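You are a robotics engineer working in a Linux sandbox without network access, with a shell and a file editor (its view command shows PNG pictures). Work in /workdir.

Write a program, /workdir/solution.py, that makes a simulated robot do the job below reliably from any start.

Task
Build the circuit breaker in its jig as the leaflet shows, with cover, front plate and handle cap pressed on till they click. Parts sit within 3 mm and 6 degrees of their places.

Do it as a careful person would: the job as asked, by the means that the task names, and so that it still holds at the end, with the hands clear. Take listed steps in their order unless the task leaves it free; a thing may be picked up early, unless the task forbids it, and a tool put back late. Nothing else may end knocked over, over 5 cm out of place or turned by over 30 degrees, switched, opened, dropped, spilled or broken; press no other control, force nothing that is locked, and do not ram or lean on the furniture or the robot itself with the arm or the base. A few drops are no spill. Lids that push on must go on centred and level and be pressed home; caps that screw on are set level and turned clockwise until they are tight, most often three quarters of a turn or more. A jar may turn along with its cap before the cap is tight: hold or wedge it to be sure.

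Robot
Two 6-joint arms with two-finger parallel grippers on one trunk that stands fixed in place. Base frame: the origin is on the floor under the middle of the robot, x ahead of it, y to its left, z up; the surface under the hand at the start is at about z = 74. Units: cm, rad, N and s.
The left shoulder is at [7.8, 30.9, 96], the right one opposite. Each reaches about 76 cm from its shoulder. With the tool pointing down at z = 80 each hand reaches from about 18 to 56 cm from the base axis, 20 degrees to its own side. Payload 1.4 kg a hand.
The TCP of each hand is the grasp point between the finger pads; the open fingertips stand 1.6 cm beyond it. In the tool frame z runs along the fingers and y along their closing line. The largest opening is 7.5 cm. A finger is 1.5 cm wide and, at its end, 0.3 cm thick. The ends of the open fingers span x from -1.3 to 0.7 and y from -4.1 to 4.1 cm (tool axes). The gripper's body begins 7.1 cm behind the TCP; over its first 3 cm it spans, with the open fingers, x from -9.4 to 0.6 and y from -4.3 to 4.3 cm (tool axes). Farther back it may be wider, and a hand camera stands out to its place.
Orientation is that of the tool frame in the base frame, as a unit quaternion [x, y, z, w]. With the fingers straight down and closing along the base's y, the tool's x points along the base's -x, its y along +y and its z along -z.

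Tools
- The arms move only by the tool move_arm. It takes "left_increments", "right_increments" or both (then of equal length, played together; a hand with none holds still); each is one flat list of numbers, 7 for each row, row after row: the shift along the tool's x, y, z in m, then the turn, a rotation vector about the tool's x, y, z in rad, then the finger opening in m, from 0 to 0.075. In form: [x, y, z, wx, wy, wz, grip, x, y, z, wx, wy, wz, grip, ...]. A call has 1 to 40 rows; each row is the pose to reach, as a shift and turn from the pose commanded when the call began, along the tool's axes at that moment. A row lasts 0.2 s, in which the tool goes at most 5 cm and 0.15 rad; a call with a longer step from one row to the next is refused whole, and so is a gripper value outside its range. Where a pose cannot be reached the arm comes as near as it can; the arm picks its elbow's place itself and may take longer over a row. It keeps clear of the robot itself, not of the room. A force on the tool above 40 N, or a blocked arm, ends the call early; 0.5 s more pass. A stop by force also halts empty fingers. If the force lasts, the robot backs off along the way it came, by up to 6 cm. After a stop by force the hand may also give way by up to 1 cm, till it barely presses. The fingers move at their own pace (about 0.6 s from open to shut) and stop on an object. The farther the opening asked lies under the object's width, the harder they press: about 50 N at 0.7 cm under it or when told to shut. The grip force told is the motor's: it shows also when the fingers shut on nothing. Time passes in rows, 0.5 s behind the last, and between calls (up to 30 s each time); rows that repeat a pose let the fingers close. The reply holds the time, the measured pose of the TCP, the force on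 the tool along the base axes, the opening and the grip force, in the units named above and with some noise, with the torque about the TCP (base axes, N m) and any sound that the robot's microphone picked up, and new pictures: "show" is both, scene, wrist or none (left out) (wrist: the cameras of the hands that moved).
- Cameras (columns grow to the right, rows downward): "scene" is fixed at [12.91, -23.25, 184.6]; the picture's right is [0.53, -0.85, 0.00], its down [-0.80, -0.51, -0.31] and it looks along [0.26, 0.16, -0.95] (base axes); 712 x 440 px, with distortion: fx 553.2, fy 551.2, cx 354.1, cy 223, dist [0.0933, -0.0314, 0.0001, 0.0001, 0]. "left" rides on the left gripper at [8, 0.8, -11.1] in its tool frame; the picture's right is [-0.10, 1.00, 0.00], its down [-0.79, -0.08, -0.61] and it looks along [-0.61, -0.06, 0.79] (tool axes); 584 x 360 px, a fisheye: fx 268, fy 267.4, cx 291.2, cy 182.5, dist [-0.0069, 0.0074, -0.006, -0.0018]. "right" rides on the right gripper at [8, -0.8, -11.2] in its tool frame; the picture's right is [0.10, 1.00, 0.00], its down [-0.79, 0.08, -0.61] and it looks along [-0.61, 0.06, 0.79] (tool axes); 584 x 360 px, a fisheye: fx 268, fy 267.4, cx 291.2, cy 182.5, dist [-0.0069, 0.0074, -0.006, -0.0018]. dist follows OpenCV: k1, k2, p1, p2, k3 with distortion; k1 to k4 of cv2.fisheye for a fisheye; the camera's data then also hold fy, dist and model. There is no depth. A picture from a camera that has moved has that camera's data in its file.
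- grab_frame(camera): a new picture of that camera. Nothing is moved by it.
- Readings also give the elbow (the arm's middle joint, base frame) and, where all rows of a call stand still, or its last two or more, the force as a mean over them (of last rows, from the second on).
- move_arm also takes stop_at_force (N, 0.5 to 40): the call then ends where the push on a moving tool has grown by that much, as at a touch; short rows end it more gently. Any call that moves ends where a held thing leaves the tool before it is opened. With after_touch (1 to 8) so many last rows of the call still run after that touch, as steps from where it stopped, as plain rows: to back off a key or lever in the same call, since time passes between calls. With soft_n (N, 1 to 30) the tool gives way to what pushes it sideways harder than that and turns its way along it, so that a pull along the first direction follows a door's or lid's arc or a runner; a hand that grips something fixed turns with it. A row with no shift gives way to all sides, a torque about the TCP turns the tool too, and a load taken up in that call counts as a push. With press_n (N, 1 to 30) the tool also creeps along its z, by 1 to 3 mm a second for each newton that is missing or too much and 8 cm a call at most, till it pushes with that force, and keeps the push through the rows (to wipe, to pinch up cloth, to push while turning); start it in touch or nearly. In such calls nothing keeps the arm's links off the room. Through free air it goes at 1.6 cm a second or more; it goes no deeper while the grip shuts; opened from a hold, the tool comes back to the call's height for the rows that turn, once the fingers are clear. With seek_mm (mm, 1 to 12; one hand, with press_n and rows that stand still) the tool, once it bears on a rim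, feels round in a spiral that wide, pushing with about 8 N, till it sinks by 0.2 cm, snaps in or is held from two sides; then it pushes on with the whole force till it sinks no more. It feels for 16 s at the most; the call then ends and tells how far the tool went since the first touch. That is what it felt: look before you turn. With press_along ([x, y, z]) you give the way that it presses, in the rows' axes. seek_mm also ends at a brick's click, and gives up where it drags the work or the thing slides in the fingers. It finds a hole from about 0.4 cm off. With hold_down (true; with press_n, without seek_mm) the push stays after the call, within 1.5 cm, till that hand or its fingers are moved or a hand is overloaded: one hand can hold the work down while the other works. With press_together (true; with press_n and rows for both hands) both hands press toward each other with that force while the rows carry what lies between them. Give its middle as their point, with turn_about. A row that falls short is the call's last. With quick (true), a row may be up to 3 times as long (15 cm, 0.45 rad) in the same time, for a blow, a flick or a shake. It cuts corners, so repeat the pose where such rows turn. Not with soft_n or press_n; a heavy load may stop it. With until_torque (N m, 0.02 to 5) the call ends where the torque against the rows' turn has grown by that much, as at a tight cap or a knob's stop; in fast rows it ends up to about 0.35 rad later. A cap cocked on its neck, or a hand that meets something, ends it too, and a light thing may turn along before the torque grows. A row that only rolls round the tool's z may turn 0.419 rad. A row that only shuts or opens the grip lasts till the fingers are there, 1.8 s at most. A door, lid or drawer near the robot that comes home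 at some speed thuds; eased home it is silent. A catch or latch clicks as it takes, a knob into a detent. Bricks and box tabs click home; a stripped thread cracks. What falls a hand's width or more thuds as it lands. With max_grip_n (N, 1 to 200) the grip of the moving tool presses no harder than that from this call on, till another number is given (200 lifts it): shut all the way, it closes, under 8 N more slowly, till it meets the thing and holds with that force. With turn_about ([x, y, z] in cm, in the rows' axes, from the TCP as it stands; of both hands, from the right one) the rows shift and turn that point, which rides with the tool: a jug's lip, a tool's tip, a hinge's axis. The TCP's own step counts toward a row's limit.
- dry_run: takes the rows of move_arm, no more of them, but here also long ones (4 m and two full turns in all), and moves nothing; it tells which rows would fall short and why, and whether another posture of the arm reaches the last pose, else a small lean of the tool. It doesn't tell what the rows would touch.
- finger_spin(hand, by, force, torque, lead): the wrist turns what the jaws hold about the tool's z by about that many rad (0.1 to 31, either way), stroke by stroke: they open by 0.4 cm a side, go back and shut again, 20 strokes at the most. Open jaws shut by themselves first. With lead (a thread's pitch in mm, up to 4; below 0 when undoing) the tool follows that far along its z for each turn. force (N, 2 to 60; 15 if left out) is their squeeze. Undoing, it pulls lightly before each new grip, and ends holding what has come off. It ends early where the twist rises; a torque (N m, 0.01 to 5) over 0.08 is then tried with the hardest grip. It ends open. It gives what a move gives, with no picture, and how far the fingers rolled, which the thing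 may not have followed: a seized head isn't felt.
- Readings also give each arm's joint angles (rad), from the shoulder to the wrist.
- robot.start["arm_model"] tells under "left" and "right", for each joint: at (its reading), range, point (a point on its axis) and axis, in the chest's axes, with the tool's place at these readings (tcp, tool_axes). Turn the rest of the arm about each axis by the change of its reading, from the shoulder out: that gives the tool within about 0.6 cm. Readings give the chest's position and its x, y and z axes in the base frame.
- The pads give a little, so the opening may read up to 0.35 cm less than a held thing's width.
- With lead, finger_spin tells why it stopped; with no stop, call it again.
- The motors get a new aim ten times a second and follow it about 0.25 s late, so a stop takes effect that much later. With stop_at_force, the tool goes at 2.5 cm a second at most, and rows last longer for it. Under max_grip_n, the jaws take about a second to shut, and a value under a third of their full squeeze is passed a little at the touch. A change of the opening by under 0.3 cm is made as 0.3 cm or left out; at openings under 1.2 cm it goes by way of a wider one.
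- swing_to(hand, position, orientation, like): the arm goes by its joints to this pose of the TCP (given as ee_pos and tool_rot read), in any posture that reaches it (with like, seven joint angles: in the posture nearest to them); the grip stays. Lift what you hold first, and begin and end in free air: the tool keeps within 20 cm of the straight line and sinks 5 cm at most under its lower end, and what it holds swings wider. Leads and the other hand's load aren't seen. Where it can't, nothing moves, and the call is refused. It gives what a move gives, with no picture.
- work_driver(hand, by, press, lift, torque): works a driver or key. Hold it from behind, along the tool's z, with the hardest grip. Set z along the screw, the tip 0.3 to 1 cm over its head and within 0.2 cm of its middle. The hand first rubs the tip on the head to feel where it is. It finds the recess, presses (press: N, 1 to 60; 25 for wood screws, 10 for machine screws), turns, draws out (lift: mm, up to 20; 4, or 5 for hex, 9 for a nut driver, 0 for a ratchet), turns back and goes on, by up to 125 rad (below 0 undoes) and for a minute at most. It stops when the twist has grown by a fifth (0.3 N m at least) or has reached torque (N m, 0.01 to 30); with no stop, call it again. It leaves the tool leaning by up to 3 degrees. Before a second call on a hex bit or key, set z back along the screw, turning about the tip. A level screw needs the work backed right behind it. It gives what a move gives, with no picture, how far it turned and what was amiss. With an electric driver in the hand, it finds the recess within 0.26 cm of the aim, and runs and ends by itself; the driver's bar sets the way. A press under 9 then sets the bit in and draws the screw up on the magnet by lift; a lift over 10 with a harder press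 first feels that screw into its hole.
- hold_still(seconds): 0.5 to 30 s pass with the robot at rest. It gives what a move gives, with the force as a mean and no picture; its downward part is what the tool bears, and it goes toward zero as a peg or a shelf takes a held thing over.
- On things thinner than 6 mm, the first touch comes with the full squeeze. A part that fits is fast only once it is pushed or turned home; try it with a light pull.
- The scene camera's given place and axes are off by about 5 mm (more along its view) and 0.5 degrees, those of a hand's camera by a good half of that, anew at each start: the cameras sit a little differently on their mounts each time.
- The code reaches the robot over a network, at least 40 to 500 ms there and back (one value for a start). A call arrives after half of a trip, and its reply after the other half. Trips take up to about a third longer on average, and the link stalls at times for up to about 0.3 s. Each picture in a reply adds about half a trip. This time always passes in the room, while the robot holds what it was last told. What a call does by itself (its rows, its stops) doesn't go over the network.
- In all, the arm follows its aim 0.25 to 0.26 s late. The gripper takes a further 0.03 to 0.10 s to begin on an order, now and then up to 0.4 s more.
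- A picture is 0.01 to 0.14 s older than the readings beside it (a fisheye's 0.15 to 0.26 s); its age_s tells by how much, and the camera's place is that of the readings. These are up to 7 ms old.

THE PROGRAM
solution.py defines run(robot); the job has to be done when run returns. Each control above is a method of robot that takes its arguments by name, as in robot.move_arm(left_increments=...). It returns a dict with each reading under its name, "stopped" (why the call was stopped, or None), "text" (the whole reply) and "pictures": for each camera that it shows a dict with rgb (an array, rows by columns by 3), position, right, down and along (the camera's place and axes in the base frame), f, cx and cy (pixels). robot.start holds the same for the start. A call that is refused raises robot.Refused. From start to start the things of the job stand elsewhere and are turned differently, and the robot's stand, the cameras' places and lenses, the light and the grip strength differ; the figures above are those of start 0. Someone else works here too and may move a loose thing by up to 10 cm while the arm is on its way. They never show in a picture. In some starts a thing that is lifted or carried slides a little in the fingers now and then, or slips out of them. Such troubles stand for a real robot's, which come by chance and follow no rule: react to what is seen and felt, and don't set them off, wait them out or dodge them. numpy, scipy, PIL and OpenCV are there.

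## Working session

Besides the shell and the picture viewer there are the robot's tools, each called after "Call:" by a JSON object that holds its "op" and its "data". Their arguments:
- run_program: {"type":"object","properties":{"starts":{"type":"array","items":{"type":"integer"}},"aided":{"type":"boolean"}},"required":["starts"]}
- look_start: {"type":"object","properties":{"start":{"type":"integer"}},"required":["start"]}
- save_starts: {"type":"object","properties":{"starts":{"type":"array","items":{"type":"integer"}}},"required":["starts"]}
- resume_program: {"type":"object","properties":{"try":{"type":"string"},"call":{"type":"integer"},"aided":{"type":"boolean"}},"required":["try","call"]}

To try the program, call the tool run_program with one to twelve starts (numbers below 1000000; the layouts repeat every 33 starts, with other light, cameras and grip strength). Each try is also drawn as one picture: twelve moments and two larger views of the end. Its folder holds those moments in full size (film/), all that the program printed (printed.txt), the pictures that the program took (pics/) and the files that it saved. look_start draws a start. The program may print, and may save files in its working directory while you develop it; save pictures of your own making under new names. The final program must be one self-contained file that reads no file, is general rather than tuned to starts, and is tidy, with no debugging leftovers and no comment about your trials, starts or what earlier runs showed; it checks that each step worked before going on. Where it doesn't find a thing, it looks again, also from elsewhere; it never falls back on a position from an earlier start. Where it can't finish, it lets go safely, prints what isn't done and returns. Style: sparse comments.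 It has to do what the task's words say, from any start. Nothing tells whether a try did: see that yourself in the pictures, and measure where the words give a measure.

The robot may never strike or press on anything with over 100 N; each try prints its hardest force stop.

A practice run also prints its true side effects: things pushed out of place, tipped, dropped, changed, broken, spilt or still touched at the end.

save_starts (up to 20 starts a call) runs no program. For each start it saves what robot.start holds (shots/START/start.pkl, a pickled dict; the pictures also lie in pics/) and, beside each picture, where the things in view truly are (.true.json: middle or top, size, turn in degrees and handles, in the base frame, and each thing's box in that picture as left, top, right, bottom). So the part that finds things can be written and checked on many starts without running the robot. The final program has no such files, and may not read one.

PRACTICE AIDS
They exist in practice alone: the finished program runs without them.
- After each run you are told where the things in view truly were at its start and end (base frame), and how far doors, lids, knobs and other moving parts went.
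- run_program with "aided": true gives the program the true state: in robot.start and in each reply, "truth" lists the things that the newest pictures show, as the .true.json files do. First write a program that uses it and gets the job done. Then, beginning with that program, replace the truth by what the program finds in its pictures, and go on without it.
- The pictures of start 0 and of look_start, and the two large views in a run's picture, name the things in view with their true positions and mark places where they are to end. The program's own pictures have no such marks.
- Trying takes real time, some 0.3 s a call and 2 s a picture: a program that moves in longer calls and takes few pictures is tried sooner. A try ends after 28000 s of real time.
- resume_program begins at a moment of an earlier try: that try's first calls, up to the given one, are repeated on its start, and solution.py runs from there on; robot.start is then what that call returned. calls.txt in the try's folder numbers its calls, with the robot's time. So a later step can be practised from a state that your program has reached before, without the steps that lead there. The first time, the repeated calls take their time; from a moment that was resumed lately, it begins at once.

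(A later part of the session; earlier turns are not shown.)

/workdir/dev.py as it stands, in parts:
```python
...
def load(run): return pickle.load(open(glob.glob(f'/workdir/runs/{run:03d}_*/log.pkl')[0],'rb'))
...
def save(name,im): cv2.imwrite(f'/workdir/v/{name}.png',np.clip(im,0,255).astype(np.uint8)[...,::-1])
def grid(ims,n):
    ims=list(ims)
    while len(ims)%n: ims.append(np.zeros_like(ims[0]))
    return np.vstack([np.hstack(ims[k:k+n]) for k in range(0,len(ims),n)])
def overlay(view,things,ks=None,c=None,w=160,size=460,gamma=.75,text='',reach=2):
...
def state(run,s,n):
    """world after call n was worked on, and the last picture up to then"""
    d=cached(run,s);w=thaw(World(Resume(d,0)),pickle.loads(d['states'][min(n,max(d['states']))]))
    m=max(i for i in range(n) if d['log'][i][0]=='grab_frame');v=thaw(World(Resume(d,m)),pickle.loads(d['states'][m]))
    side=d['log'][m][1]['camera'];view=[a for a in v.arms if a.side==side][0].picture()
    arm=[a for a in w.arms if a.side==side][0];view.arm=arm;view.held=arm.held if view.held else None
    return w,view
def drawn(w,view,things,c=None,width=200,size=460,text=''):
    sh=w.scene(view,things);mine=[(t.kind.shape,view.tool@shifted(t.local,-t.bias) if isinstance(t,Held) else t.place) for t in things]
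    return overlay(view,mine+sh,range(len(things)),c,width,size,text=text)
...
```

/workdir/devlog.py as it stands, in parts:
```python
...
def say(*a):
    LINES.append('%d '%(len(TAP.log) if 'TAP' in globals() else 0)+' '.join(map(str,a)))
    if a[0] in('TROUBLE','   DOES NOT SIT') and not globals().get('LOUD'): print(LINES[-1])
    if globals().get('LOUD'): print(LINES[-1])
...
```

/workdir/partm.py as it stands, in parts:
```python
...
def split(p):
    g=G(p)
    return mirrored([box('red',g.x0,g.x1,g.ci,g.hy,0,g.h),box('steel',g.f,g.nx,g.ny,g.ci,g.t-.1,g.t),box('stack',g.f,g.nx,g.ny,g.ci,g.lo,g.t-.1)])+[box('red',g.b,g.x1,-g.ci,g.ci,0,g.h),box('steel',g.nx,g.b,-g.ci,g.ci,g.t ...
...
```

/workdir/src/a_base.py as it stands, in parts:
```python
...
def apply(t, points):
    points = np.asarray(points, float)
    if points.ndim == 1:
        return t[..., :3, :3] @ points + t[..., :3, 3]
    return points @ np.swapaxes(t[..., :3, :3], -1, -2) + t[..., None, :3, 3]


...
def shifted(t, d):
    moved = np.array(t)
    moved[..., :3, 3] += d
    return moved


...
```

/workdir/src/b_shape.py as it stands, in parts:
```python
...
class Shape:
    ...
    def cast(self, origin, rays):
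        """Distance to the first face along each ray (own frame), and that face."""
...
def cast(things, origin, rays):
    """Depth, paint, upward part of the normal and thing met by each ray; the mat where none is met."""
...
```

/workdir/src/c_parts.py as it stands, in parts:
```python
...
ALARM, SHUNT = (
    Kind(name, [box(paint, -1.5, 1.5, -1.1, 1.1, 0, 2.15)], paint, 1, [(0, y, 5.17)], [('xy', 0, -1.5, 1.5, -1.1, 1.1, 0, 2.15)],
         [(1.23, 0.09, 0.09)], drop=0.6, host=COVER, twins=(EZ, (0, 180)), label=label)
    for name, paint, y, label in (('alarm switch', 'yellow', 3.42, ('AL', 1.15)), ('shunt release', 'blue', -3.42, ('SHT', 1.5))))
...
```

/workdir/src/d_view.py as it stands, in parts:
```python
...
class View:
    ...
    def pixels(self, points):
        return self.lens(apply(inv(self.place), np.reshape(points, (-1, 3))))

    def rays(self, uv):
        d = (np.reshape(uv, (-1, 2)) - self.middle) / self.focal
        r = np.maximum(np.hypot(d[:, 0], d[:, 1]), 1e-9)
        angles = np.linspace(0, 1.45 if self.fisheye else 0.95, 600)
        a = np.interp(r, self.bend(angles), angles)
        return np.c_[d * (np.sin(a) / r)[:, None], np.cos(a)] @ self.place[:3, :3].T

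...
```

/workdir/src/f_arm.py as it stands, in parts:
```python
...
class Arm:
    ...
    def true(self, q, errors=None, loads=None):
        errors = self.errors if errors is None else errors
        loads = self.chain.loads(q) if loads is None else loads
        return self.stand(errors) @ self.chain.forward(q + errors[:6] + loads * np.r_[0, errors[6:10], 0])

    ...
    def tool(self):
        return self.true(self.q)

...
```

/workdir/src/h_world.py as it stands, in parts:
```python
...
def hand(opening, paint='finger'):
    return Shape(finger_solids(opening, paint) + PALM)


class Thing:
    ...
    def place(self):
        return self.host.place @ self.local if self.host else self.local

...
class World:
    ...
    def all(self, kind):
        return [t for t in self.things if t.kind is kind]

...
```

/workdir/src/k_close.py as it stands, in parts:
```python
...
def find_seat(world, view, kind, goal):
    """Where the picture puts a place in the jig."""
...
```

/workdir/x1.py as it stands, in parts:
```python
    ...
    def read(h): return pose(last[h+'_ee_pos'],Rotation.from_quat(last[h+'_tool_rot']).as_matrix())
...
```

```bash
cd /workdir && awk '$1>=272 && $1<=392' runs/016_start59/say.txt | grep -v "rehearsed\| jig \| host " | cut -c1-140 | sed 's/  */ /g'
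```

```text
273 hand 0.58 [-0. 0.01 0.11] [-0.02 -0.53 0.05] moved 0.04
274 peck [-0. -0.06 0.4 ] [-0.15 0.2 -0.22] 0.33 [-1.1 -0.5 1.1] False
275 peck [-0.03 -0.03 0.12] [-0.24 0.28 -0.22] -0.90 [-0.1 1.2 7.1] False
275 aim [-0. -0.] through 0.99 drop 0.10
275 end [ 0.2 -0.22 -0. ]
279 sits 0.90 [ 0.11 -0.15 -0.02] [-4.99 -0.74 -0.46] by size -0.20
279 MARK shunt release 0
281 sight 0.92+0.86 [ 0.02 -0.22 -0.3 ] -0.3
281 examine shunt release [6.8 8.58]
281 shunt release [ 0. -3.42 5.17] shun [ 52. -45.] Rx0/0d0.3=1.4
284 sight 0.87+0.99 [ 0.01 0.03 -0.28] 0.2
285 at [ 0.11 -0.14 0.07] [0.18 0.2 0.08] [-1. 1.2 0. ]
286 grip 2.90 of 3.00
287 held 0.39 [-0.08 -0.02 0. ] [ 0.01 -0. 0.04] bias 0.02
290 hand 0.47 [-0.9 -0.01 0.24] [ 0.02 22.64 -0.03] moved 0.38
291 peck [ 0.15 -0.04 1.31] [-0.12 -0.23 -0.05] 0.35 [-0.5 -0.5 8.8] False
291 aim [-0. -0.] through 0.00 drop 0.65
292 hand 0.59 [ 0.37 0.02 -0.59] [-0.02 1.02 0.02] moved 0.06
293 peck [-0.06 0.08 0.74] [0.02 0.06 0.12] 0.37 [-1.2 0.8 4.9] False
293 aim [-0. -0.] through 0.99 drop 0.67
293 end [ 0.07 -0.1 0.6 ]
297 sits 0.76 [-0. 0.68 -0. ] [ 2.14 0.24 -0.4 ] by size 0.61
297 DOES NOT SIT
300 pressed 8 [0.1 0.2 7.9] False
304 sits 0.72 [ 0.02 0.71 -0.01] [ 3.83 -0.05 0.5 ] by size 0.53
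304 DOES NOT SIT
307 pressed 8 [0.4 0.2 9.5] False
311 sits 0.75 [ 0.02 0.69 -0.01] [3.88 0.5 0.47] by size 0.53
312 at [-0.07 0.02 0.02] [ 0.27 0.18 -0.3 ] [1.2 0.5 0.3]
313 grip 2.93 of 3.00
314 held 0.58 [-0.65 0.02 0.16] [ 0.01 0.05 -0.06] bias 0.23
317 hand 0.40 [ 0.08 -0.01 0.17] [ 0.02 -0.34 0.04] moved 0.14
318 peck [-0.08 0.03 0.95] [ 0.23 -0.05 -0.04] 0.33 [-1. -0.7 5.7] False
318 aim [-0. -0.] through 0.00 drop 0.00
319 hand 0.52 [ 1.45 0.02 -2.22] [-0.01 -0.26 -0.04] moved 0.13
320 peck [ 0.1 -0.04 1.2 ] [-0.23 -0.17 -0.13] 0.33 [ 0.6 -0.8 9.2] False
320 aim [-0. 0.12] through 0.00 drop 0.33
321 peck [0.06 0.04 1.16] [ 0.09 -0.03 0.05] 0.33 [ 0.4 -0.2 8.4] False
321 aim [-0. 0.12] through 0.00 drop 0.33
322 peck [ 0.02 -0.08 1.18] [ 0.02 -0.09 -0.12] 0.33 [ 0.1 -0.3 9.2] False
322 aim [-0. -0.] through 0.00 drop 0.33
323 hand 0.69 [ 0.09 -0.01 -0.3 ] [ 0.01 -0.82 -0.01] moved 0.12
324 peck [-0.13 0.17 0.53] [ 0.54 0.15 -0.11] 0.33 [0.1 0.8 3.3] False
325 peck [-0.13 0.16 0.51] [ 0.54 0.15 -0.11] 0.11 [-0.8 0.8 4.2] False
325 aim [-0.04 0.12] through 0.88 drop 0.41
326 peck [-0.06 0.1 0.52] [0.22 0.08 0.21] 0.33 [-1. 0. 2.5] False
327 peck [-0.06 0.1 0.5 ] [0.22 0.08 0.21] 0.11 [-1.4 0.1 4.1] False
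327 aim [-0.12 0.2 ] through 0.99 drop 0.41
327 end [-0.1 0.19 0.35]
331 sits 0.75 [ 0.02 0.71 -0. ] [ 3.86 -0.02 -0.02] by size 0.52
331 DOES NOT SIT
334 pressed 8 [-0.4 0.5 10.5] False
338 sits 0.71 [ 0.03 0.72 -0. ] [4.75 0.2 0.45] by size 0.49
338 DOES NOT SIT
341 pressed 8 [ 0. -0.1 9.7] False
345 sits 0.66 [ 0.03 0.76 -0.01] [ 5.05 -0.22 0.49] by size 0.52
346 at [ 0.01 -0.09 -0. ] [-0. -0.16 0. ] [-1.1 1.1 1.4]
347 grip 2.90 of 3.00
348 held 0.58 [-0.65 0.02 0.2 ] [-0.02 0.05 0.08] bias 0.26
351 hand 0.57 [-0.03 -0.01 -0.1 ] [0.01 3.7 0.05] moved 0.12
352 peck [-0. -0.06 1.01] [ 0.04 0.19 -0.15] 0.33 [-0.2 0.3 6.7] False
352 aim [-0. -0.] through 0.00 drop 0.00
353 hand 0.50 [ 0.32 -0.01 -0.34] [ 0.01 -4.25 -0.01] moved 0.17
354 peck [-0.01 0.15 1.04] [ 0.31 -0.15 0.2 ] 0.33 [-1.3 1. 6. ] False
354 aim [-0. 0.12] through 0.00 drop 0.16
355 peck [ 0.01 -0.02 1.08] [-0.02 0.04 -0.01] 0.33 [-0.8 -0.7 7.7] False
355 aim [-0. 0.08] through 0.00 drop 0.16
356 peck [0.02 0.02 1.09] [-0.02 0.22 -0.06] 0.33 [-0.6 -0.4 6.5] False
356 aim [-0.04 0.16] through 0.00 drop 0.16
357 hand 0.65 [ 0.48 -0.03 -0.6 ] [ 0.04 -2.07 0.02] moved 0.04
358 peck [ 0.08 -0.02 1.08] [-0.04 0.1 -0.19] 0.33 [-0.1 0. 7. ] False
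358 aim [-0. 0.08] through 0.00 drop 0.17
359 peck [0.01 0.03 1.09] [-0.21 -0.23 -0.23] 0.33 [0.5 0. 7.7] False
359 aim [-0.08 0.12] through 0.00 drop 0.17
360 peck [ 0.02 -0. 1.12] [ 0.06 -0.02 0.04] 0.33 [-1.4 -0.3 7.3] False
360 aim [-0.08 0.04] through 0.00 drop 0.17
361 hand 0.50 [ 0.83 -0.02 -1.07] [ 0.02 -3.53 0.05] moved 0.09
362 peck [-0.17 0.24 0.76] [0.57 0.1 0.21] 0.33 [-0.4 0.9 2.5] False
363 peck [-0.16 0.38 0.31] [ 1.22 0.32 -0.01] -0.90 [-1.1 0.1 8.4] False
363 aim [0.08 0.2 ] through 0.13 drop 0.21
364 peck [-0.05 0.17 0.43] [ 0.56 0.32 -0.08] 0.33 [-0.7 1.4 1.1] False
365 peck [-0.05 0.15 0.32] [ 0.64 0.4 -0.07] -0.90 [-0.1 0.1 10.8] False
365 aim [-0.04 0.4 ] through 0.70 drop 0.21
366 peck [-0.01 -0.1 1.04] [ 0.08 -0.04 -0.04] 0.33 [-0.7 0.5 4.8] False
366 aim [-0.04 0.44] through 0.00 drop 0.21
367 hand 0.56 [ 0.77 -0.01 -1.09] [ 0.03 -1.6 -0.04] moved 0.04
368 peck [-0.04 0.11 0.49] [ 0.64 0.05 -0.26] 0.33 [-0.4 0.6 1.3] False
369 peck [-0.04 0.13 0.3 ] [ 0.65 0.04 -0.18] -0.90 [-2. -0.1 7.9] False
369 aim [-0.04 0.44] through 0.91 drop 0.21
369 end [0.01 0.44 0.16]
373 sits 0.77 [ 0. 0.59 -0. ] [1.28 0.62 0.15] by size 0.57
373 DOES NOT SIT
376 pressed 8 [ 0.1 0.1 11.8] False
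380 sits 0.74 [ 0.01 0.6 -0. ] [2.02 0.64 0.76] by size 0.51
380 DOES NOT SIT
383 pressed 8 [-1.1 0.6 9.8] False
387 sits 0.74 [ 0.02 0.62 -0.01] [2.5 0.21 0.34] by size 0.50
387 MARK front plate 0
387 front plate [0. 0. 6.4] fron [ 26. -44.] Rx0/0=1.4
390 sight 1.21+0.66 [-0.05 0.43 -0.12] -0.0
391 at [ 0.08 -0.08 0.04] [-0.03 0.01 -0.01] [0.3 0.8 0.4]
392 grip 5.33 of 5.40
```

```bash
cd /workdir && ./py <<'E'
ims=[]
for s,n,k in ((59,279,ALARM),(59,297,SHUNT),(59,387,SHUNT),(38,382,ALARM),(38,399,SHUNT),(40,408,ALARM)):
    w,v=state(16,s,n);t=w.all(k)[0]
    c=v.pixels(t.middle)[0]
    ims.append(overlay(v,[],[],c,130,420,text=(s,n)))
save('a',grid(ims,3))
E
```

```text
(no output)
```

View /workdir/v/a.png

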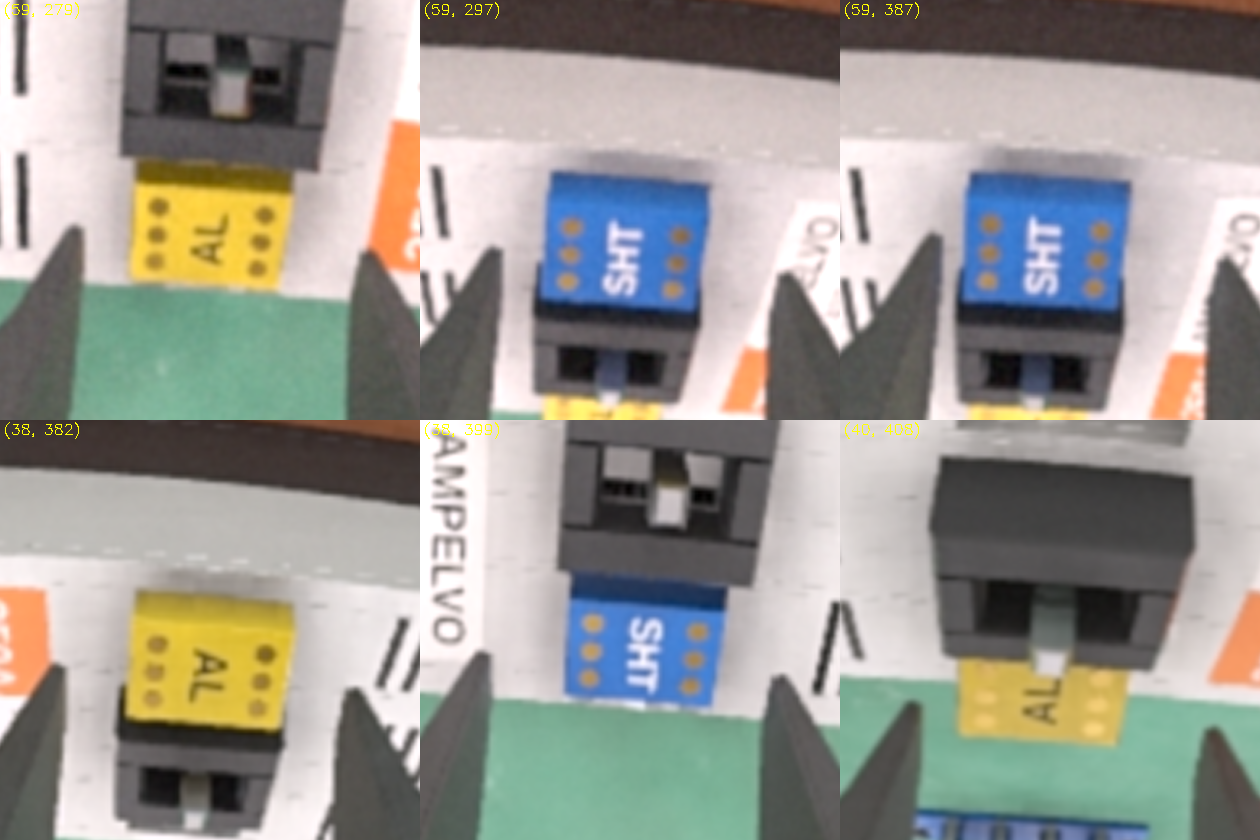

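```bash
cd /workdir && for s in 40 48; do echo == $s; awk '/MARK alarm switch 0/{p=1} /MARK handle cap 0/{p=0} p' runs/016_start$s/say.txt | grep -v "rehearsed\| jig \| host \| sight \| at \| grip " | sed 's/  */ /g; s/\[ /[/g; s/False//' | awk '/peck/{last=$0;next} /through/{sub(/ \[[^]]*\] -?[0-9.]+ \[[^ ]* [^ ]* /," F ",last); sub(/aim.*through/,""); print last, $2,$4; next} {print}' | cut -c1-110 | awk 'NR<=75 || /sits|press|end|HEARD|plate|MARK/'; done
```

```text
== 40
323 MARK alarm switch 0
325 examine alarm switch [5.85 8.9 ]
325 alarm switch [0. 3.42 5.17] alar [60. -13.] Ry30/30>[48. -26.]=3.4
331 held 0.51 [-0.08 -0.01 -0.05] [0. 0. -0.02] bias 0.11
334 hand 0.82 [-0.04 0.01 0.02] [-0. 4.16 0.02] moved 0.09
335 down [-0.02 -0.03 0.02] [-3.2 1.1 8.4]
338 MARK alarm switch 0
338 alarm switch [0. 3.42 5.17] alar [48. -26.] Rx0/0d0.1=1.4
344 held 0.70 [0.02 -0.01 -0. ] [0. -0.04 -0.02] bias -0.02
347 hand 0.54 [-0.61 -0.01 0.03] [0.02 21.14 -0.03] moved 0.36
348 peck [0. -0.07 0.97] F 5.1]  0.11 0.41
349 hand 0.30 [-0.12 -0. 0.06] [0. -0.11 -0.01] moved 0.07
350 peck [0.01 0.07 1.08] F 5.5]  0.00 0.41
351 peck [0.01 0.07 1.06] F 6. ]  0.00 0.41
352 peck [-0.03 -0.08 1.01] F 6. ]  0.00 0.41
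353 hand 0.30 [-0.13 -0. 0.07] [0. -0.12 -0. ] moved 0.07
354 peck [0.06 -0.01 1.06] F 6.2]  0.00 0.41
355 peck [-0.01 -0.05 1.08] F 6.8]  0.00 0.41
356 peck [-0.09 0.01 1.06] F 6. ]  0.00 0.41
357 hand 0.34 [-0.06 -0.01 -0.03] [0. 0.2 -0.02] moved 0.06
358 peck [0.08 0.05 1.12] F 5.7]  0.00 0.43
359 peck [-0.1 -0.01 1.04] F 6.5]  0.00 0.43
360 peck [0.01 -0.03 1.09] F 5.9]  0.00 0.43
361 hand 0.34 [-0.03 -0.01 -0.01] [0.01 0.15 -0.03] moved 0.03
362 peck [-0.12 0.04 1.08] F 6.2]  0.00 0.44
363 peck [0.11 0.02 1.6 ] F 8.8]  0.00 0.44
364 peck [-0.11 0.01 1.07] F 5.4]  0.00 0.44
365 hand 0.34 [-0.02 -0.01 -0. ] [0. 0.17 -0.02] moved 0.01
366 peck [-0.1 0.05 1.07] F 5.6]  0.00 0.45
368 peck [-0.03 -0.01 0.8 ] F 4.6]  0.02 0.45
369 peck [0.12 -0.04 1.59] F 8.9]  0.00 0.45
370 hand 0.39 [0.06 0.03 -0.11] [-0.02 0.55 0.04] moved 0.04
371 peck [0.16 0.07 1.59] F 9.2]  0.00 0.45
372 peck [-0.12 -0.07 1.07] F 6.1]  0.00 0.45
373 peck [0.09 0.08 1.58] F 9.2]  0.00 0.45
374 hand 0.36 [0.04 0.02 -0.07] [-0.01 0.51 0.02] moved 0.03
375 peck [-0.11 0.04 1.1 ] F 6.9]  0.02 0.45
376 peck [0.06 -0.05 1.06] F 4. ]  0.01 0.45
377 peck [0.05 0.01 1.61] F 8.2]  0.00 0.45
378 hand 0.39 [0.03 0.01 -0.06] [-0.01 0.45 0.01] moved 0.02
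379 peck [0.01 -0. 1.08] F 4.9]  0.51 0.45
380 peck [-0.01 0.06 1.09] F 6.1]  0.41 0.45
380 TROUBLE the alarm switch does not go in
380 MARK alarm switch 1
383 hand 0.57 [-0.05 -0. 0.05] [0. -3.87 -0.01] moved 0.14
384 down [0.02 0.04 0.42] [-1.6 -1.4 7.8]
387 alarm switch [0. 3.42 5.17] alar [32. 2.] Rx10/10d0.2=1.6
393 held 0.57 [0.02 0. -0.05] [-0.01 -0.04 -0.01] bias 0.04
396 hand 0.65 [-0.89 0. 0.26] [-0. 25.71 0.01] moved 0.44
397 peck [-0.03 0.1 0.71] F 2.8]  0.96 0.70
397 end [0.16 -0.06 0.66]
401 sits 0.46 [-0.02 1.16 0. ] [0.31 0.68 -1.26] by size 0.53
401 DOES NOT SIT
404 pressed 8 [-1.4 -0.6 9. ] 
408 sits 0.29 [0.06 -0.01 0. ] [-0. 0.12 0.04] by size -0.00
408 DOES NOT SIT
411 pressed 8 [-0.8 -0.3 9.2] 
415 sits 0.26 [-0.09 0. 0.01] [-0.09 -0.41 -0.32] by size 0.00
418 held 0.42 [-0.18 0. 0.04] [0. -0. -0.] bias 0.08
421 hand 0.45 [-0.2 -0. -0.66] [-0. 1.88 0.04] moved 0.44
422 peck [-0.24 0.04 0.71] F 3.1]  0.66 0.67
423 hand 0.67 [-0.02 0. -0.06] [-0. -2.68 0. ] moved 0.14
424 peck [0.01 0.08 0.76] F 1.4]  0.83 0.85
425 peck [-0.01 0.06 0.8 ] F 1.6]  0.81 0.85
426 peck [0. 0.05 0.76] F 2.9]  0.82 0.85
427 hand 0.86 [0. -0. -0.03] [0. -1.49 -0.02] moved 0.06
428 peck [0. 0.05 0.79] F 0.7]  0.81 0.86
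429 peck [-0.01 0.07 0.77] F 0.8]  0.77 0.86
430 peck [-0.01 0.03 0.78] F 2.2]  0.74 0.86
431 hand 0.81 [0. -0. -0.01] [0.01 -0.53 -0.04] moved 0.02
432 peck [-0.01 0.03 0.8 ] F 1.8]  0.70 0.86
433 peck [-0.03 0.05 0.79] F 2.1]  0.62 0.86
434 peck [-0.01 0.04 0.76] F 2.3]  0.59 0.86
435 hand 0.57 [0.01 -0. -0.01] [0.01 -0.66 -0.03] moved 0.02
436 peck [-0.03 0.05 0.79] F 1.6]  0.51 0.85
450 end [0. 0.07 0.72]
454 sits 0.42 [0.06 0.33 0. ] [0.55 -0.79 -1.51] by size 0.30
457 pressed 8 [1.2 -0.2 9.7] 
461 sits 0.52 [0.08 0.42 0.01] [1.2 -0.69 -1.53] by size 0.36
464 pressed 8 [0.7 0.8 10.8] 
468 sits 0.25 [-0.06 -0.15 0. ] [0.1 -0.32 0.68] by size -0.06
506 MARK alarm switch 2
524 end [0.19 -0.1 0.65]
528 sits 0.44 [-0.1 0.44 0.01] [0.85 0.95 1.82] by size 0.32
531 pressed 8 [1.6 -0.1 10.5] 
535 sits 0.26 [0.07 0.02 0. ] [0.13 0.1 -0.68] by size 0.01
538 pressed 8 [1.3 -0.1 11.2] 
542 sits 0.39 [0.01 1.37 0. ] [0.33 0.1 -1.09] by size 0.57
549 end [0.02 0.09 0.56]
553 sits 0.28 [0.07 -0.13 0. ] [0.18 0.08 -1.56] by size -0.05
556 pressed 8 [1.4 -0.1 10.8] 
560 sits 0.26 [0.06 0.02 0. ] [0.12 0.07 -0.7 ] by size 0.01
563 pressed 8 [-1.5 -1.1 9.8] 
567 sits 0.31 [0.09 0.93 0.01] [1.03 0.29 -1.08] by size 0.46
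575 end [0.08 -0. 0.56]
579 sits 0.27 [0.05 0. 0. ] [0.01 0.06 -0.01] by size 0.00
582 pressed 8 [-1.8 -0.8 9.4] 
586 sits 0.23 [0.14 0.07 0. ] [0.24 0.26 -1.11] by size 0.03
589 pressed 8 [-2. -0.2 9.5] 
593 sits 0.26 [-0.06 0.21 0.01] [0.03 -0.32 0.11] by size 0.08
593 MARK shunt release 0
606 end [0.1 -0.08 0.37]
610 sits 0.95 [0.01 0.05 -0. ] [2.66 0.15 -0.08] by size -0.26
610 MARK front plate 0
610 front plate [0. 0. 6.4] fron [37. -45.] Rx0/0=1.2
622 HEARD snap None
622 pressed 20 [-1.3 -0.2 21.1] True
623 end [0.13 -0.17 -0.03]
627 sits 0.65 [-0.01 -0.01 -0. ] [-0.05 0.27 -0.15] by size 0.00
== 48
369 MARK alarm switch 0
371 examine alarm switch [8.95 5.88]
371 alarm switch [0. 3.42 5.17] alar [54. -27.] Ry10/10>[48. -30.]=2.8
377 held 0.43 [0.11 -0.03 0.02] [-0. -0. -0.01] bias -0.03
380 hand 0.37 [0.01 -0. 0.02] [0. -0.4 -0.01] moved 0.02
381 down [0. -0.11 -0.05] [-0.2 1. 5.5]
384 MARK alarm switch 0
384 alarm switch [0. 3.42 5.17] alar [48. -30.] Rx0/0d0.1=1.3
390 held 0.71 [0.02 -0.01 -0. ] [-0. -0.06 -0.01] bias 0.02
393 hand 0.36 [0.01 -0.01 -0.06] [0.01 -0.22 -0.03] moved 0.03
395 peck [-0. -0.02 0.19] F 7.5]  0.99 0.18
395 end [0.24 -0.15 0.08]
399 sits 0.89 [0.08 -0.18 -0.01] [-4.71 -0.89 0.08] by size -0.00
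399 MARK shunt release 0
401 examine shunt release [8.4 6.95]
401 shunt release [0. -3.42 5.17] shun [38. -58.] Rx0/0d0.3=1.4
407 held 0.47 [-0.13 0.01 -0.04] [0. -0. -0.03] bias 0.09
410 hand 0.48 [-0.64 0. 0.24] [0. 12.45 -0.02] moved 0.21
411 peck [0.04 -0.05 1.03] F 7.5]  0.05 0.44
412 hand 0.54 [-0.15 0. 0.04] [0.01 3.72 -0.03] moved 0.07
414 peck [-0. 0.17 0.58] F 5. ]  0.93 0.51
414 end [0.22 0.12 0.5 ]
418 sits 0.77 [0.06 0.01 -0. ] [-0.01 -0.38 -0.76] by size 0.05
418 MARK front plate 0
418 front plate [0. 0. 6.4] fron [28. -45.] Rx0/0=1.2
424 held 0.71 [-0.04 -0.03 -0.05] [0.12 -0.4 -0.49] bias 0.11
427 hand 0.74 [0.01 0.02 0. ] [0.05 -0.1 0.1 ] moved 0.02
430 peck [0.02 0.04 -0.07] F 7.3]  0.96 0.00
431 HEARD snap None
431 pressed 20 [-0.8 0.1 20.1] True
432 end [0.13 -0.13 -0.2 ]
436 sits 0.68 [-0.01 -0.02 -0. ] [-0.01 0.16 0.23] by size -0.01
```

```bash
cd /workdir && awk '$1>=617 && $1<=623' runs/016_start40/say.txt | cut -c1-100; awk '$1>=393 && $1<=402' runs/016_start59/say.txt | cut -c1-100; ./py <<'E'
ims=[]
for s,n in ((40,344),(40,347),(40,349),(59,287),(59,290),(59,292),(38,358),(38,361)):
    w,v=state(16,s,n);t=v.arm.held;v.held=t
    c=v.pixels(apply(v.tool@t.local,t.kind.shape.centre))[0]
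    ims.append(drawn(w,v,[t],c,130,330,text=(s,n)))
save('a',grid(ims,4))
E
```

```text
618    rehearsed [-0.04  0.06  0.11]
619    hand 0.71 [ 0.02  0.02 -0.  ] [ 0.05 -0.08  0.16] moved 0.02
619    jig 0.73 465 [ 0.12 -0.23 -0.02] [-0.05 -0.06 -0.07]
619    host 0.85 505 [0.08 0.01 0.  ] [ 0.    0.   -0.11]
620    peck [-0.01  0.    0.15] [ 0.19  0.07 -0.24] 0.05 [-0.7  0.9  0.8] False
621    peck [0.01 0.03 0.08] [ 0.36  0.06 -0.24] -0.50 [0.6 1.  4.2] False
621    aim [-0. -0.] through 0.91 drop 0.00
622    HEARD snap None
622    pressed 20 [-1.3 -0.2 21.1] True
623    end [ 0.13 -0.17 -0.03]
393    held 0.73 [ 0.09 -0.01  0.04] [ 0.03 -0.3   0.2 ] bias -0.04
395    rehearsed [ 0.14 -0.02  0.14]
396    hand 0.80 [ 0.   -0.01 -0.01] [ 0.08  0.13 -0.11] moved 0.02
396    jig 0.78 480 [-0.06  0.07 -0.1 ] [-0.11  0.02 -0.16]
396    host 0.89 458 [ 0.06 -0.01  0.  ] [ 0.   -0.   -0.02]
397    peck [ 0.   -0.08  0.85] [-0.07 -0.15 -0.07] 0.05 [-0.4 -1.6  6.8] False
397    aim [-0. -0.] through 0.08 drop 0.00
398    hand 0.68 [ 0.01 -0.01 -0.04] [ 0.09  0.25 -0.15] moved 0.02
398    jig 0.82 437 [-0.05  0.03 -0.21] [-0.03  0.03 -0.13]
398    host 0.90 488 [ 0.06 -0.01  0.  ] [ 0.   -0.   -0.06]
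399    peck [ 0.12 -0.13  0.73] [-0.22 -0.19 -0.15] 0.05 [-0.5  0.   5.8] False
399    aim [-0. -0.] through 0.08 drop 0.00
400    peck [0.05 0.02 0.74] [-0.24  0.13 -0.15] 0.05 [0.2 0.  4.4] False
400    aim [-0.    0.04] through 0.43 drop 0.00
401    peck [-0.03  0.05  0.73] [-0.07 -0.02 -0.07] 0.05 [-0.9 -1.   6.8] False
401    aim [-0.    0.04] through 0.44 drop 0.00
402    hand 0.71 [ 0.02 -0.   -0.05] [ 0.05  0.13 -0.1 ] moved 0.01
402    jig 0.83 537 [-0.06  0.06 -0.15] [ 0.07  0.14 -0.19]
402    host 0.86 489 [ 0.05 -0.01  0.  ] [ 0. -0.  0.]
```

View /workdir/v/a.png

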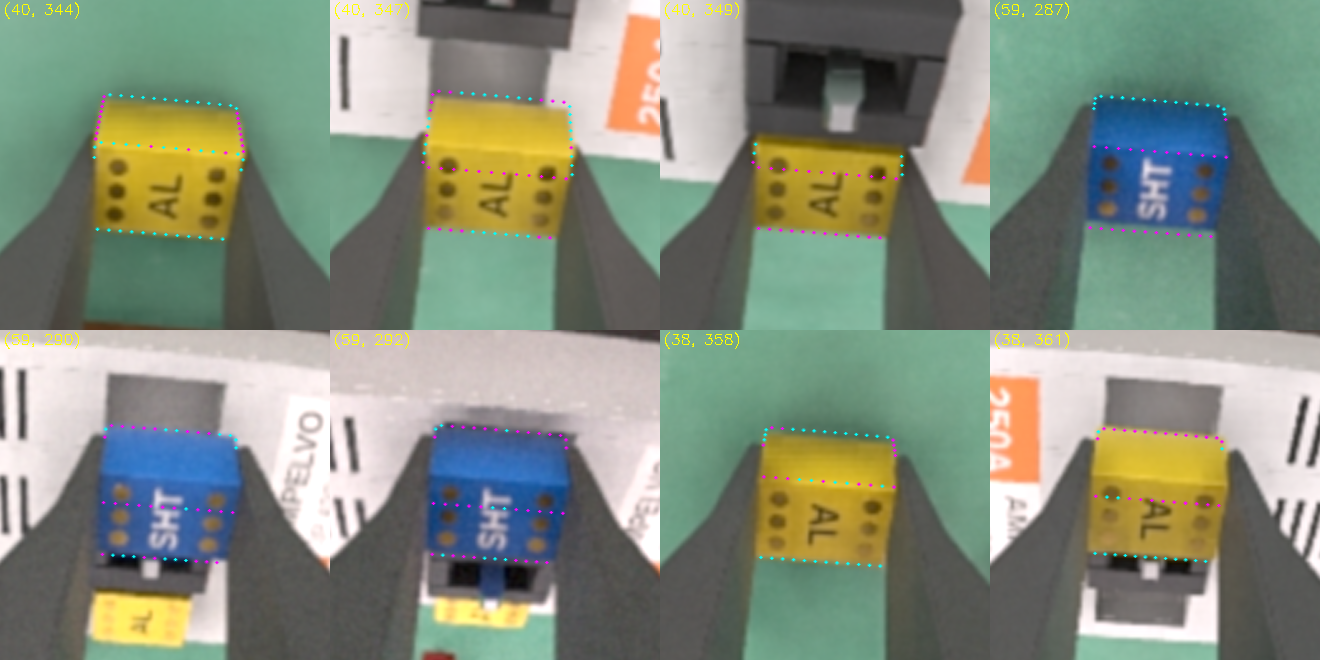

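```bash
cd /workdir && cat > t20.py <<'E'
from dev import *
import dev
dev.LOUD=False
def feats(v):
    g=np.log(v.rgb+15);g=g-cv2.GaussianBlur(g,(0,0),2.5)
    return (g/np.sqrt(cv2.GaussianBlur((g**2).sum(2),(0,0),4)+.002)[...,None]).astype(np.float32)
def shift(w,v0,v1,held):
    uv=np.stack(np.meshgrid(np.arange(120,460),np.arange(60,330)),-1)
    wh=cast([(held.kind.shape,v0.tool@shifted(held.local,-held.bias)),(hand(round(v0.opening,1)),v0.tool)],v0.place[:3,3],v0.rays(uv))[3].reshape(uv.shape[:2])
    m=cv2.dilate((wh==0).astype(np.uint8),np.ones((3,3),np.uint8))*(cv2.dilate((wh==1).astype(np.uint8),np.ones((5,5),np.uint8))==0)
    a=feats(v0)[60:330,120:460]*m[...,None];b=feats(v1)[35:355,114:466]
    r=cv2.matchTemplate(b,a,cv2.TM_CCORR)/np.sqrt((a**2).sum()*cv2.matchTemplate((b**2).sum(2),m.astype(np.float32),cv2.TM_CCORR))
    i,j=np.unravel_index(r.argmax(),r.shape);d=0
    if 0<i<50: d=.5*(r[i-1,j]-r[i+1,j])/(r[i-1,j]-2*r[i,j]+r[i+1,j])
    return r.max(),r[24:27,5:8].max(),i-25+d,j-6
for run,s in ((16,59),(16,38),(16,40),(16,48)):
    L=open('runs/%03d_start%d/say.txt'%(run,s)).read().split('\n');o=[]
    for l in L:
        p=l.split()
        if len(p)>1 and p[1]=='held': n0=int(p[0]);w0,v0=state(run,s,n0);h=v0.arm.held;first=True
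        if len(p)>1 and p[1]=='hand' and first:
            first=False;w,v=state(run,s,int(p[0]));r=shift(w,v0,v,h)
            x=[np.array(x.split(),float) for x in re.findall(r'\[([^\]]*)\]',l)]
            o.append('%s%s r%.2f d%.1f|%.0fdeg m%s'%(h.kind.name[:4],p[0],r[0],r[2],x[1][1],p[-1]))
    print(s,'; '.join(o))
E
python t20.py
```

```text
59 fixe45 r0.77 d-0.3|-1deg m0.02; fixe61 r0.79 d-0.4|-0deg m0.01; fixe79 r0.55 d-0.0|-0deg m0.01; spli95 r0.66 d0.1|1deg m0.02; spli110 r0.56 d0.2|3deg m0.06; spli129 r0.48 d-0.7|3deg m0.14; spli147 r0.50 d-1.0|2deg m0.11; trip168 r0.84 d-0.0|0deg m0.01; trip185 r0.77 d-0.1|1deg m0.02; trip200 r0.69 d0.1|0deg m0.01; cont216 r0.69 d0.0|0deg m0.01; togg235 r0.82 d0.1|-3deg m0.17; cove253 r0.90 d-0.0|0deg m0.00; alar273 r0.78 d0.0|-1deg m0.04; shun290 r0.67 d-0.0|23deg m0.38; shun317 r0.62 d-0.1|-0deg m0.14; shun351 r0.62 d-0.0|4deg m0.12; fron396 r0.57 d0.3|0deg m0.02; fron444 r0.61 d0.3|-0deg m0.03; fron492 r0.68 d0.2|0deg m0.03; fron540 r0.64 d0.3|0deg m0.03; fron588 r0.69 d0.2|0deg m0.03; fron636 r0.68 d0.2|0deg m0.02; fron684 r0.61 d0.1|0deg m0.03
38 fixe44 r0.75 d-0.2|-1deg m0.02; fixe61 r0.73 d-0.4|-0deg m0.03; fixe78 r0.72 d-0.0|-0deg m0.01; fixe92 r0.74 d-0.2|-0deg m0.00; spli114 r0.72 d0.1|0deg m0.02; spli130 r0.81 d0.0|-5deg m0.15; spli144 r0.71 d0.2|-0deg m0.03; spli160 r0.67 d-0.0|-2deg m0.04; spli188 r0.17 d25.0|-1deg m0.05; spli202 r0.43 d0.1|2deg m0.14; trip217 r0.85 d-0.0|0deg m0.02; trip234 r0.64 d0.1|-0deg m0.01; trip250 r0.89 d-0.0|-0deg m0.02; cont267 r0.75 d-0.0|0deg m0.01; togg322 r0.80 d-0.1|1deg m0.02; cove340 r0.89 d0.0|0deg m0.01; alar361 r0.78 d-0.1|17deg m0.31; shun393 r0.91 d0.1|-4deg m0.07; fron408 r0.52 d-2.1|-0deg m0.15; fron476 r0.72 d0.2|0deg m0.02; hand511 r0.80 d-0.1|-0deg m0.01; hand525 r0.45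 d-14.1|-2deg m0.05; hand539 r0.68 d0.8|6deg m0.10; phas556 r0.35 d7.9|-2deg m0.25; phas572 r0.40 d3.7|-2deg m0.19; phas596 r0.85 d-0.5|-0deg m0.03; phas611 r0.39 d4.7|0deg m0.00
40 fixe43 r0.91 d0.2|2deg m0.04; fixe57 r0.89 d-0.2|-1deg m0.02; fixe74 r0.78 d-0.1|-1deg m0.02; fixe88 r0.83 d-0.0|-1deg m0.01; fixe105 r0.93 d0.1|0deg m0.01; fixe119 r0.70 d-0.2|-1deg m0.01; spli165 r0.79 d-0.0|-1deg m0.02; spli180 r0.69 d0.3|3deg m0.07; spli196 r0.93 d-0.1|1deg m0.02; spli210 r0.60 d0.3|1deg m0.06; trip225 r0.84 d-0.0|0deg m0.02; trip240 r0.78 d0.1|0deg m0.01; trip256 r0.86 d0.0|0deg m0.01; cont272 r0.82 d0.0|-0deg m0.02; togg296 r0.74 d-0.0|1deg m0.04; cove314 r0.92 d-0.0|0deg m0.00; alar334 r0.71 d-0.1|4deg m0.09; alar347 r0.79 d0.0|21deg m0.36; alar396 r0.79 d-0.1|26deg m0.44; alar421 r0.27 d-0.1|2deg m0.44; alar474 r0.22 d-18.7|1deg m0.57; alar522 r0.75 d-0.1|26deg m0.46; alar548 r0.31 d-20.0|2deg m0.45; alar573 r0.24 d-8.9|1deg m0.44; shun604 r0.91 d-0.0|5deg m0.11; fron619 r0.74 d0.2|-0deg m0.02; hand643 r0.78 d0.2|-0deg m0.03; phas661 r0.30 d12.3|-1deg m0.05; phas685 r0.46 d9.7|-1deg m0.06; phas709 r0.37 d12.2|-1deg m0.06; phas733 r0.62 d-0.9|-0deg m0.01
48 fixe44 r0.82 d-0.3|-1deg m0.02; fixe61 r0.79 d-0.0|0deg m0.01; fixe75 r0.80 d-0.2|-0deg m0.01; fixe92 r0.89 d0.1|2deg m0.04; fixe106 r0.77 d-0.4|-1deg m0.01; spli122 r0.68 d0.1|1deg m0.02; spli139 r0.72 d0.0|-0deg m0.02; spli155 r0.69 d0.1|2deg m0.09; spli173 r0.78 d0.0|-0deg m0.03; spli207 r0.50 d-0.1|-1deg m0.09; spli221 r0.71 d0.1|-1deg m0.06; trip236 r0.88 d0.0|0deg m0.01; trip252 r0.78 d0.1|0deg m0.01; trip268 r0.86 d0.0|0deg m0.01; cont283 r0.81 d-0.1|0deg m0.01; togg303 r0.73 d-0.1|1deg m0.03; cove360 r0.91 d0.0|0deg m0.01; alar380 r0.91 d-0.1|-0deg m0.02; alar393 r0.77 d0.0|-0deg m0.03; shun410 r0.83 d-0.0|12deg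 m0.21; fron427 r0.70 d0.2|-0deg m0.02; hand530 r0.46 d-3.2|-2deg m0.09; hand545 r0.51 d0.5|-10deg m0.21; hand593 r0.90 d-0.1|0deg m0.01; hand641 r0.48 d0.2|3deg m0.06; hand689 r0.78 d0.1|0deg m0.02
```

```bash
cd /workdir && ls runs/016_start59/film | head -20; ./py <<'E'
ims=[]
for s,n in ((59,396),(59,402),(38,418),(40,619)):
    w,v=state(16,s,n);t=v.arm.held;v.held=t
    c=v.pixels(apply(v.tool@t.local,t.kind.shape.centre))[0]
    ims.append(overlay(v,[],[],c,260,600,text=(s,n)))
save('a',grid(ims,2))
E
awk '$1>=397 && $1<=428' runs/016_start59/say.txt | grep peck | cut -c1-100 | sed 's/  */ /g' | awk '{printf "%s%s%s%s%s%s | ", $3,$4," ",$5," ",$6}'
```

```text
00_0s.png
01_41s.png
02_122s.png
03_182s.png
04_254s.png
05_403s.png
06_563s.png
07_867s.png
08_1015s.png
09_1191s.png
10_1470s.png
11_1669s.png
[0. -0.08 0.85] | [0.12 -0.13 0.73] | [0.050.02 0.74] [-0.24 | [-0.030.05 0.73] [-0.07 | [0.010.05 0.72] [ | [-0.010.07 0.71] [-0.25 | [0.02 -0.01 0.74] | [0.070.03 0.7 ] | [0.01 -0.01 0.72] | [-0.010.04 0.71] [-0.26 | [0.01 -0.01 0.71] | [0.05 -0.01 0.72] | [-0.04-0.07 0.72] [-0.1 | [0.060.05 0.71] [-0.27 | [0.020.01 0.7 ] | [-0.02-0.06 0.72] [-0.1 | [0.040.06 0.67] [-0.3 | [-0.060.03 0.68] [-0.13 | [0.03 -0.04 0.68] | [0.020.05 0.7 ] | [0.01 -0.07 0.71] | [0.040.03 0.7 ] | [-0.-0.07 0.71] [-0.01 | [0.02 -0.01 0.71] | 
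```

View /workdir/v/a.png

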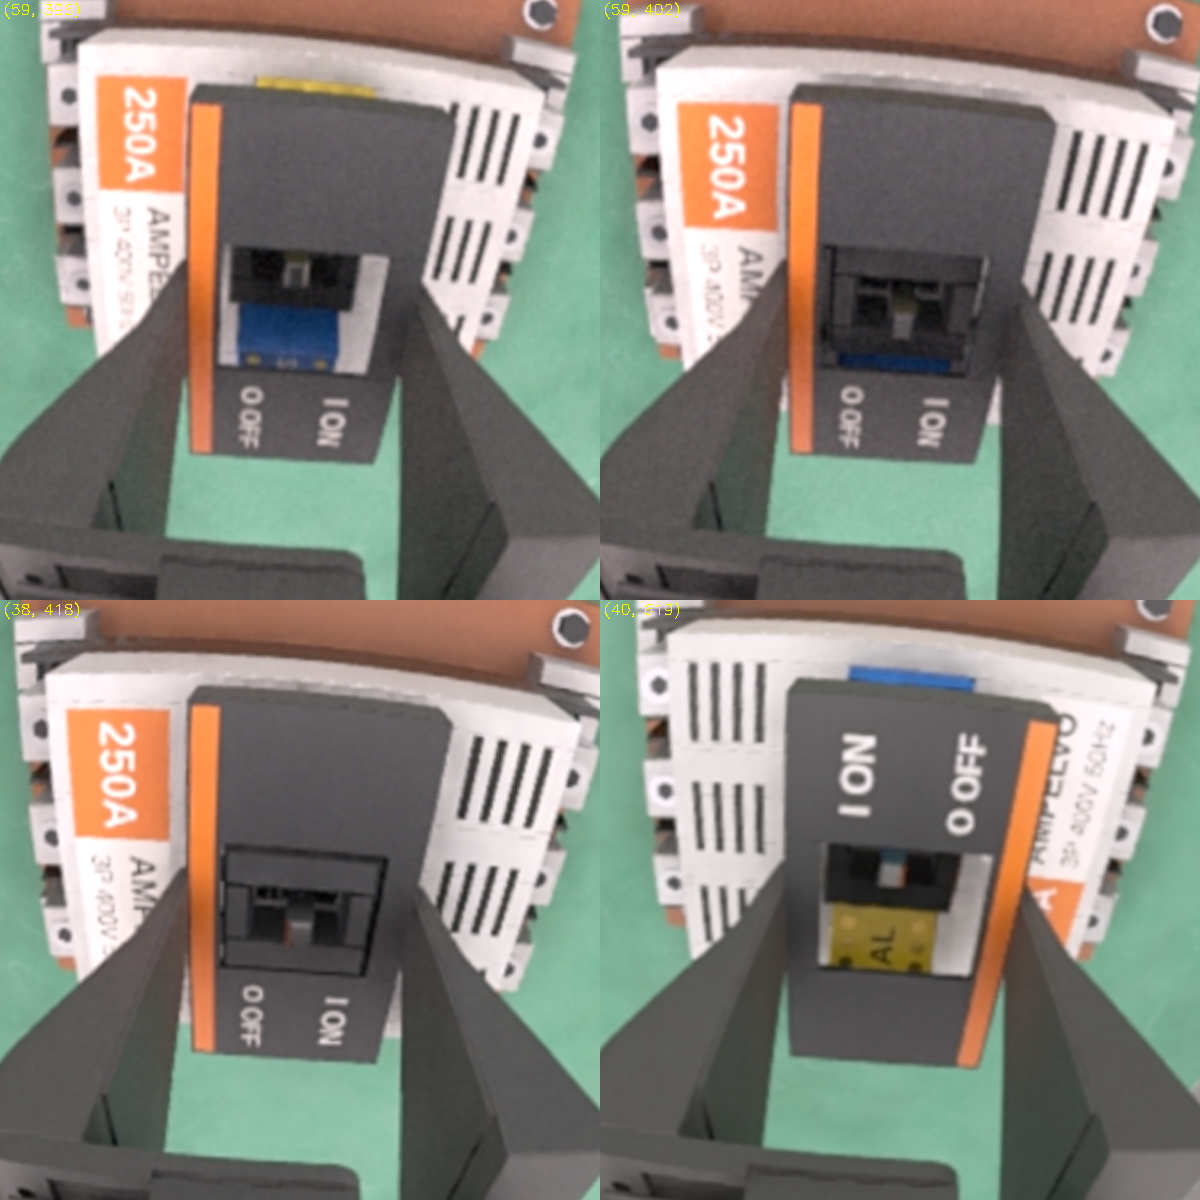

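```bash
cd /workdir && python - <<'E'
import json
j=json.load(open('/workdir/shots/26/pics/000_scene.true.json'))
j=j if isinstance(j,list) else j.get('things',j)
for t in j:
    if 'shunt' in t['name'] or 'alarm' in t['name']: print(t)
E
./py <<'E'
LOUD=False
ims=[]
for s,n,k in ((59,297,SHUNT),(59,387,SHUNT),(48,418,SHUNT),(38,382,ALARM)):
    w,v=state(16,s,n);t=w.all(k)[0];seat=find_seat(w,v,k,k.seats[0])
    c=v.pixels(apply(seat,k.shape.centre))[0];W=90;S=560
    im=overlay(v,[],[],c,W,S,text=(s,n),gamma=1)
    for dz,col in ((0,(255,0,0)),(.5,(0,255,0))):
        p=[apply(seat,(x,y,z)) for z in (2.15+dz,) for x,y in((-1.5,-1.1),(1.5,-1.1),(1.5,1.1),(-1.5,1.1))]
        for u in (v.pixels(np.array(p))-c+W/2)*S/W: cv2.circle(im,tuple(u.astype(int)),3,col,-1)
    p=[apply(seat,(x,y,1.23)) for x,y in((-1.57,-1.16),(1.57,-1.16),(1.57,1.16),(-1.57,1.16))]
    for u in (v.pixels(np.array(p))-c+W/2)*S/W: cv2.circle(im,tuple(u.astype(int)),3,(255,0,255),-1)
    ims.append(im)
save('a',grid(ims,2))
E
```

```text
{'name': 'alarm switch', 'centre': [39.6, -49.1, 75.1], 'size': [2.2, 3.0, 2.2], 'yaw': -170.0, 'tilt': 0, 'foot_top_z': [74.0, 76.2], 'box': [381, 137, 389, 149]}
{'name': 'shunt release', 'centre': [52.6, -45.2, 75.1], 'size': [2.2, 3.0, 2.2], 'yaw': 95.0, 'tilt': 0, 'foot_top_z': [74.0, 76.2]}
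0    jig 0.85 549 [ 0.03  0.01 -0.04] [ 0.47  0.01 -0.04]
0    host 0.90 382 [0.05 0.04 0.  ] [-0.    0.    0.06]
0    jig 0.87 552 [-0.    0.04 -0.05] [ 0.48 -0.03  0.  ]
0    host 0.89 391 [0.06 0.04 0.  ] [-0.    0.    0.03]
0    jig 0.80 601 [ 0.18 -0.11  0.12] [ 0.47 -0.12 -0.07]
0    host 0.91 441 [0.05 0.03 0.  ] [-0.    0.    0.16]
0    jig 0.88 544 [-0.03  0.04 -0.09] [-0.22  0.22  0.16]
0    host 0.92 442 [ 0.04 -0.02  0.  ] [0.   0.   0.08]
```

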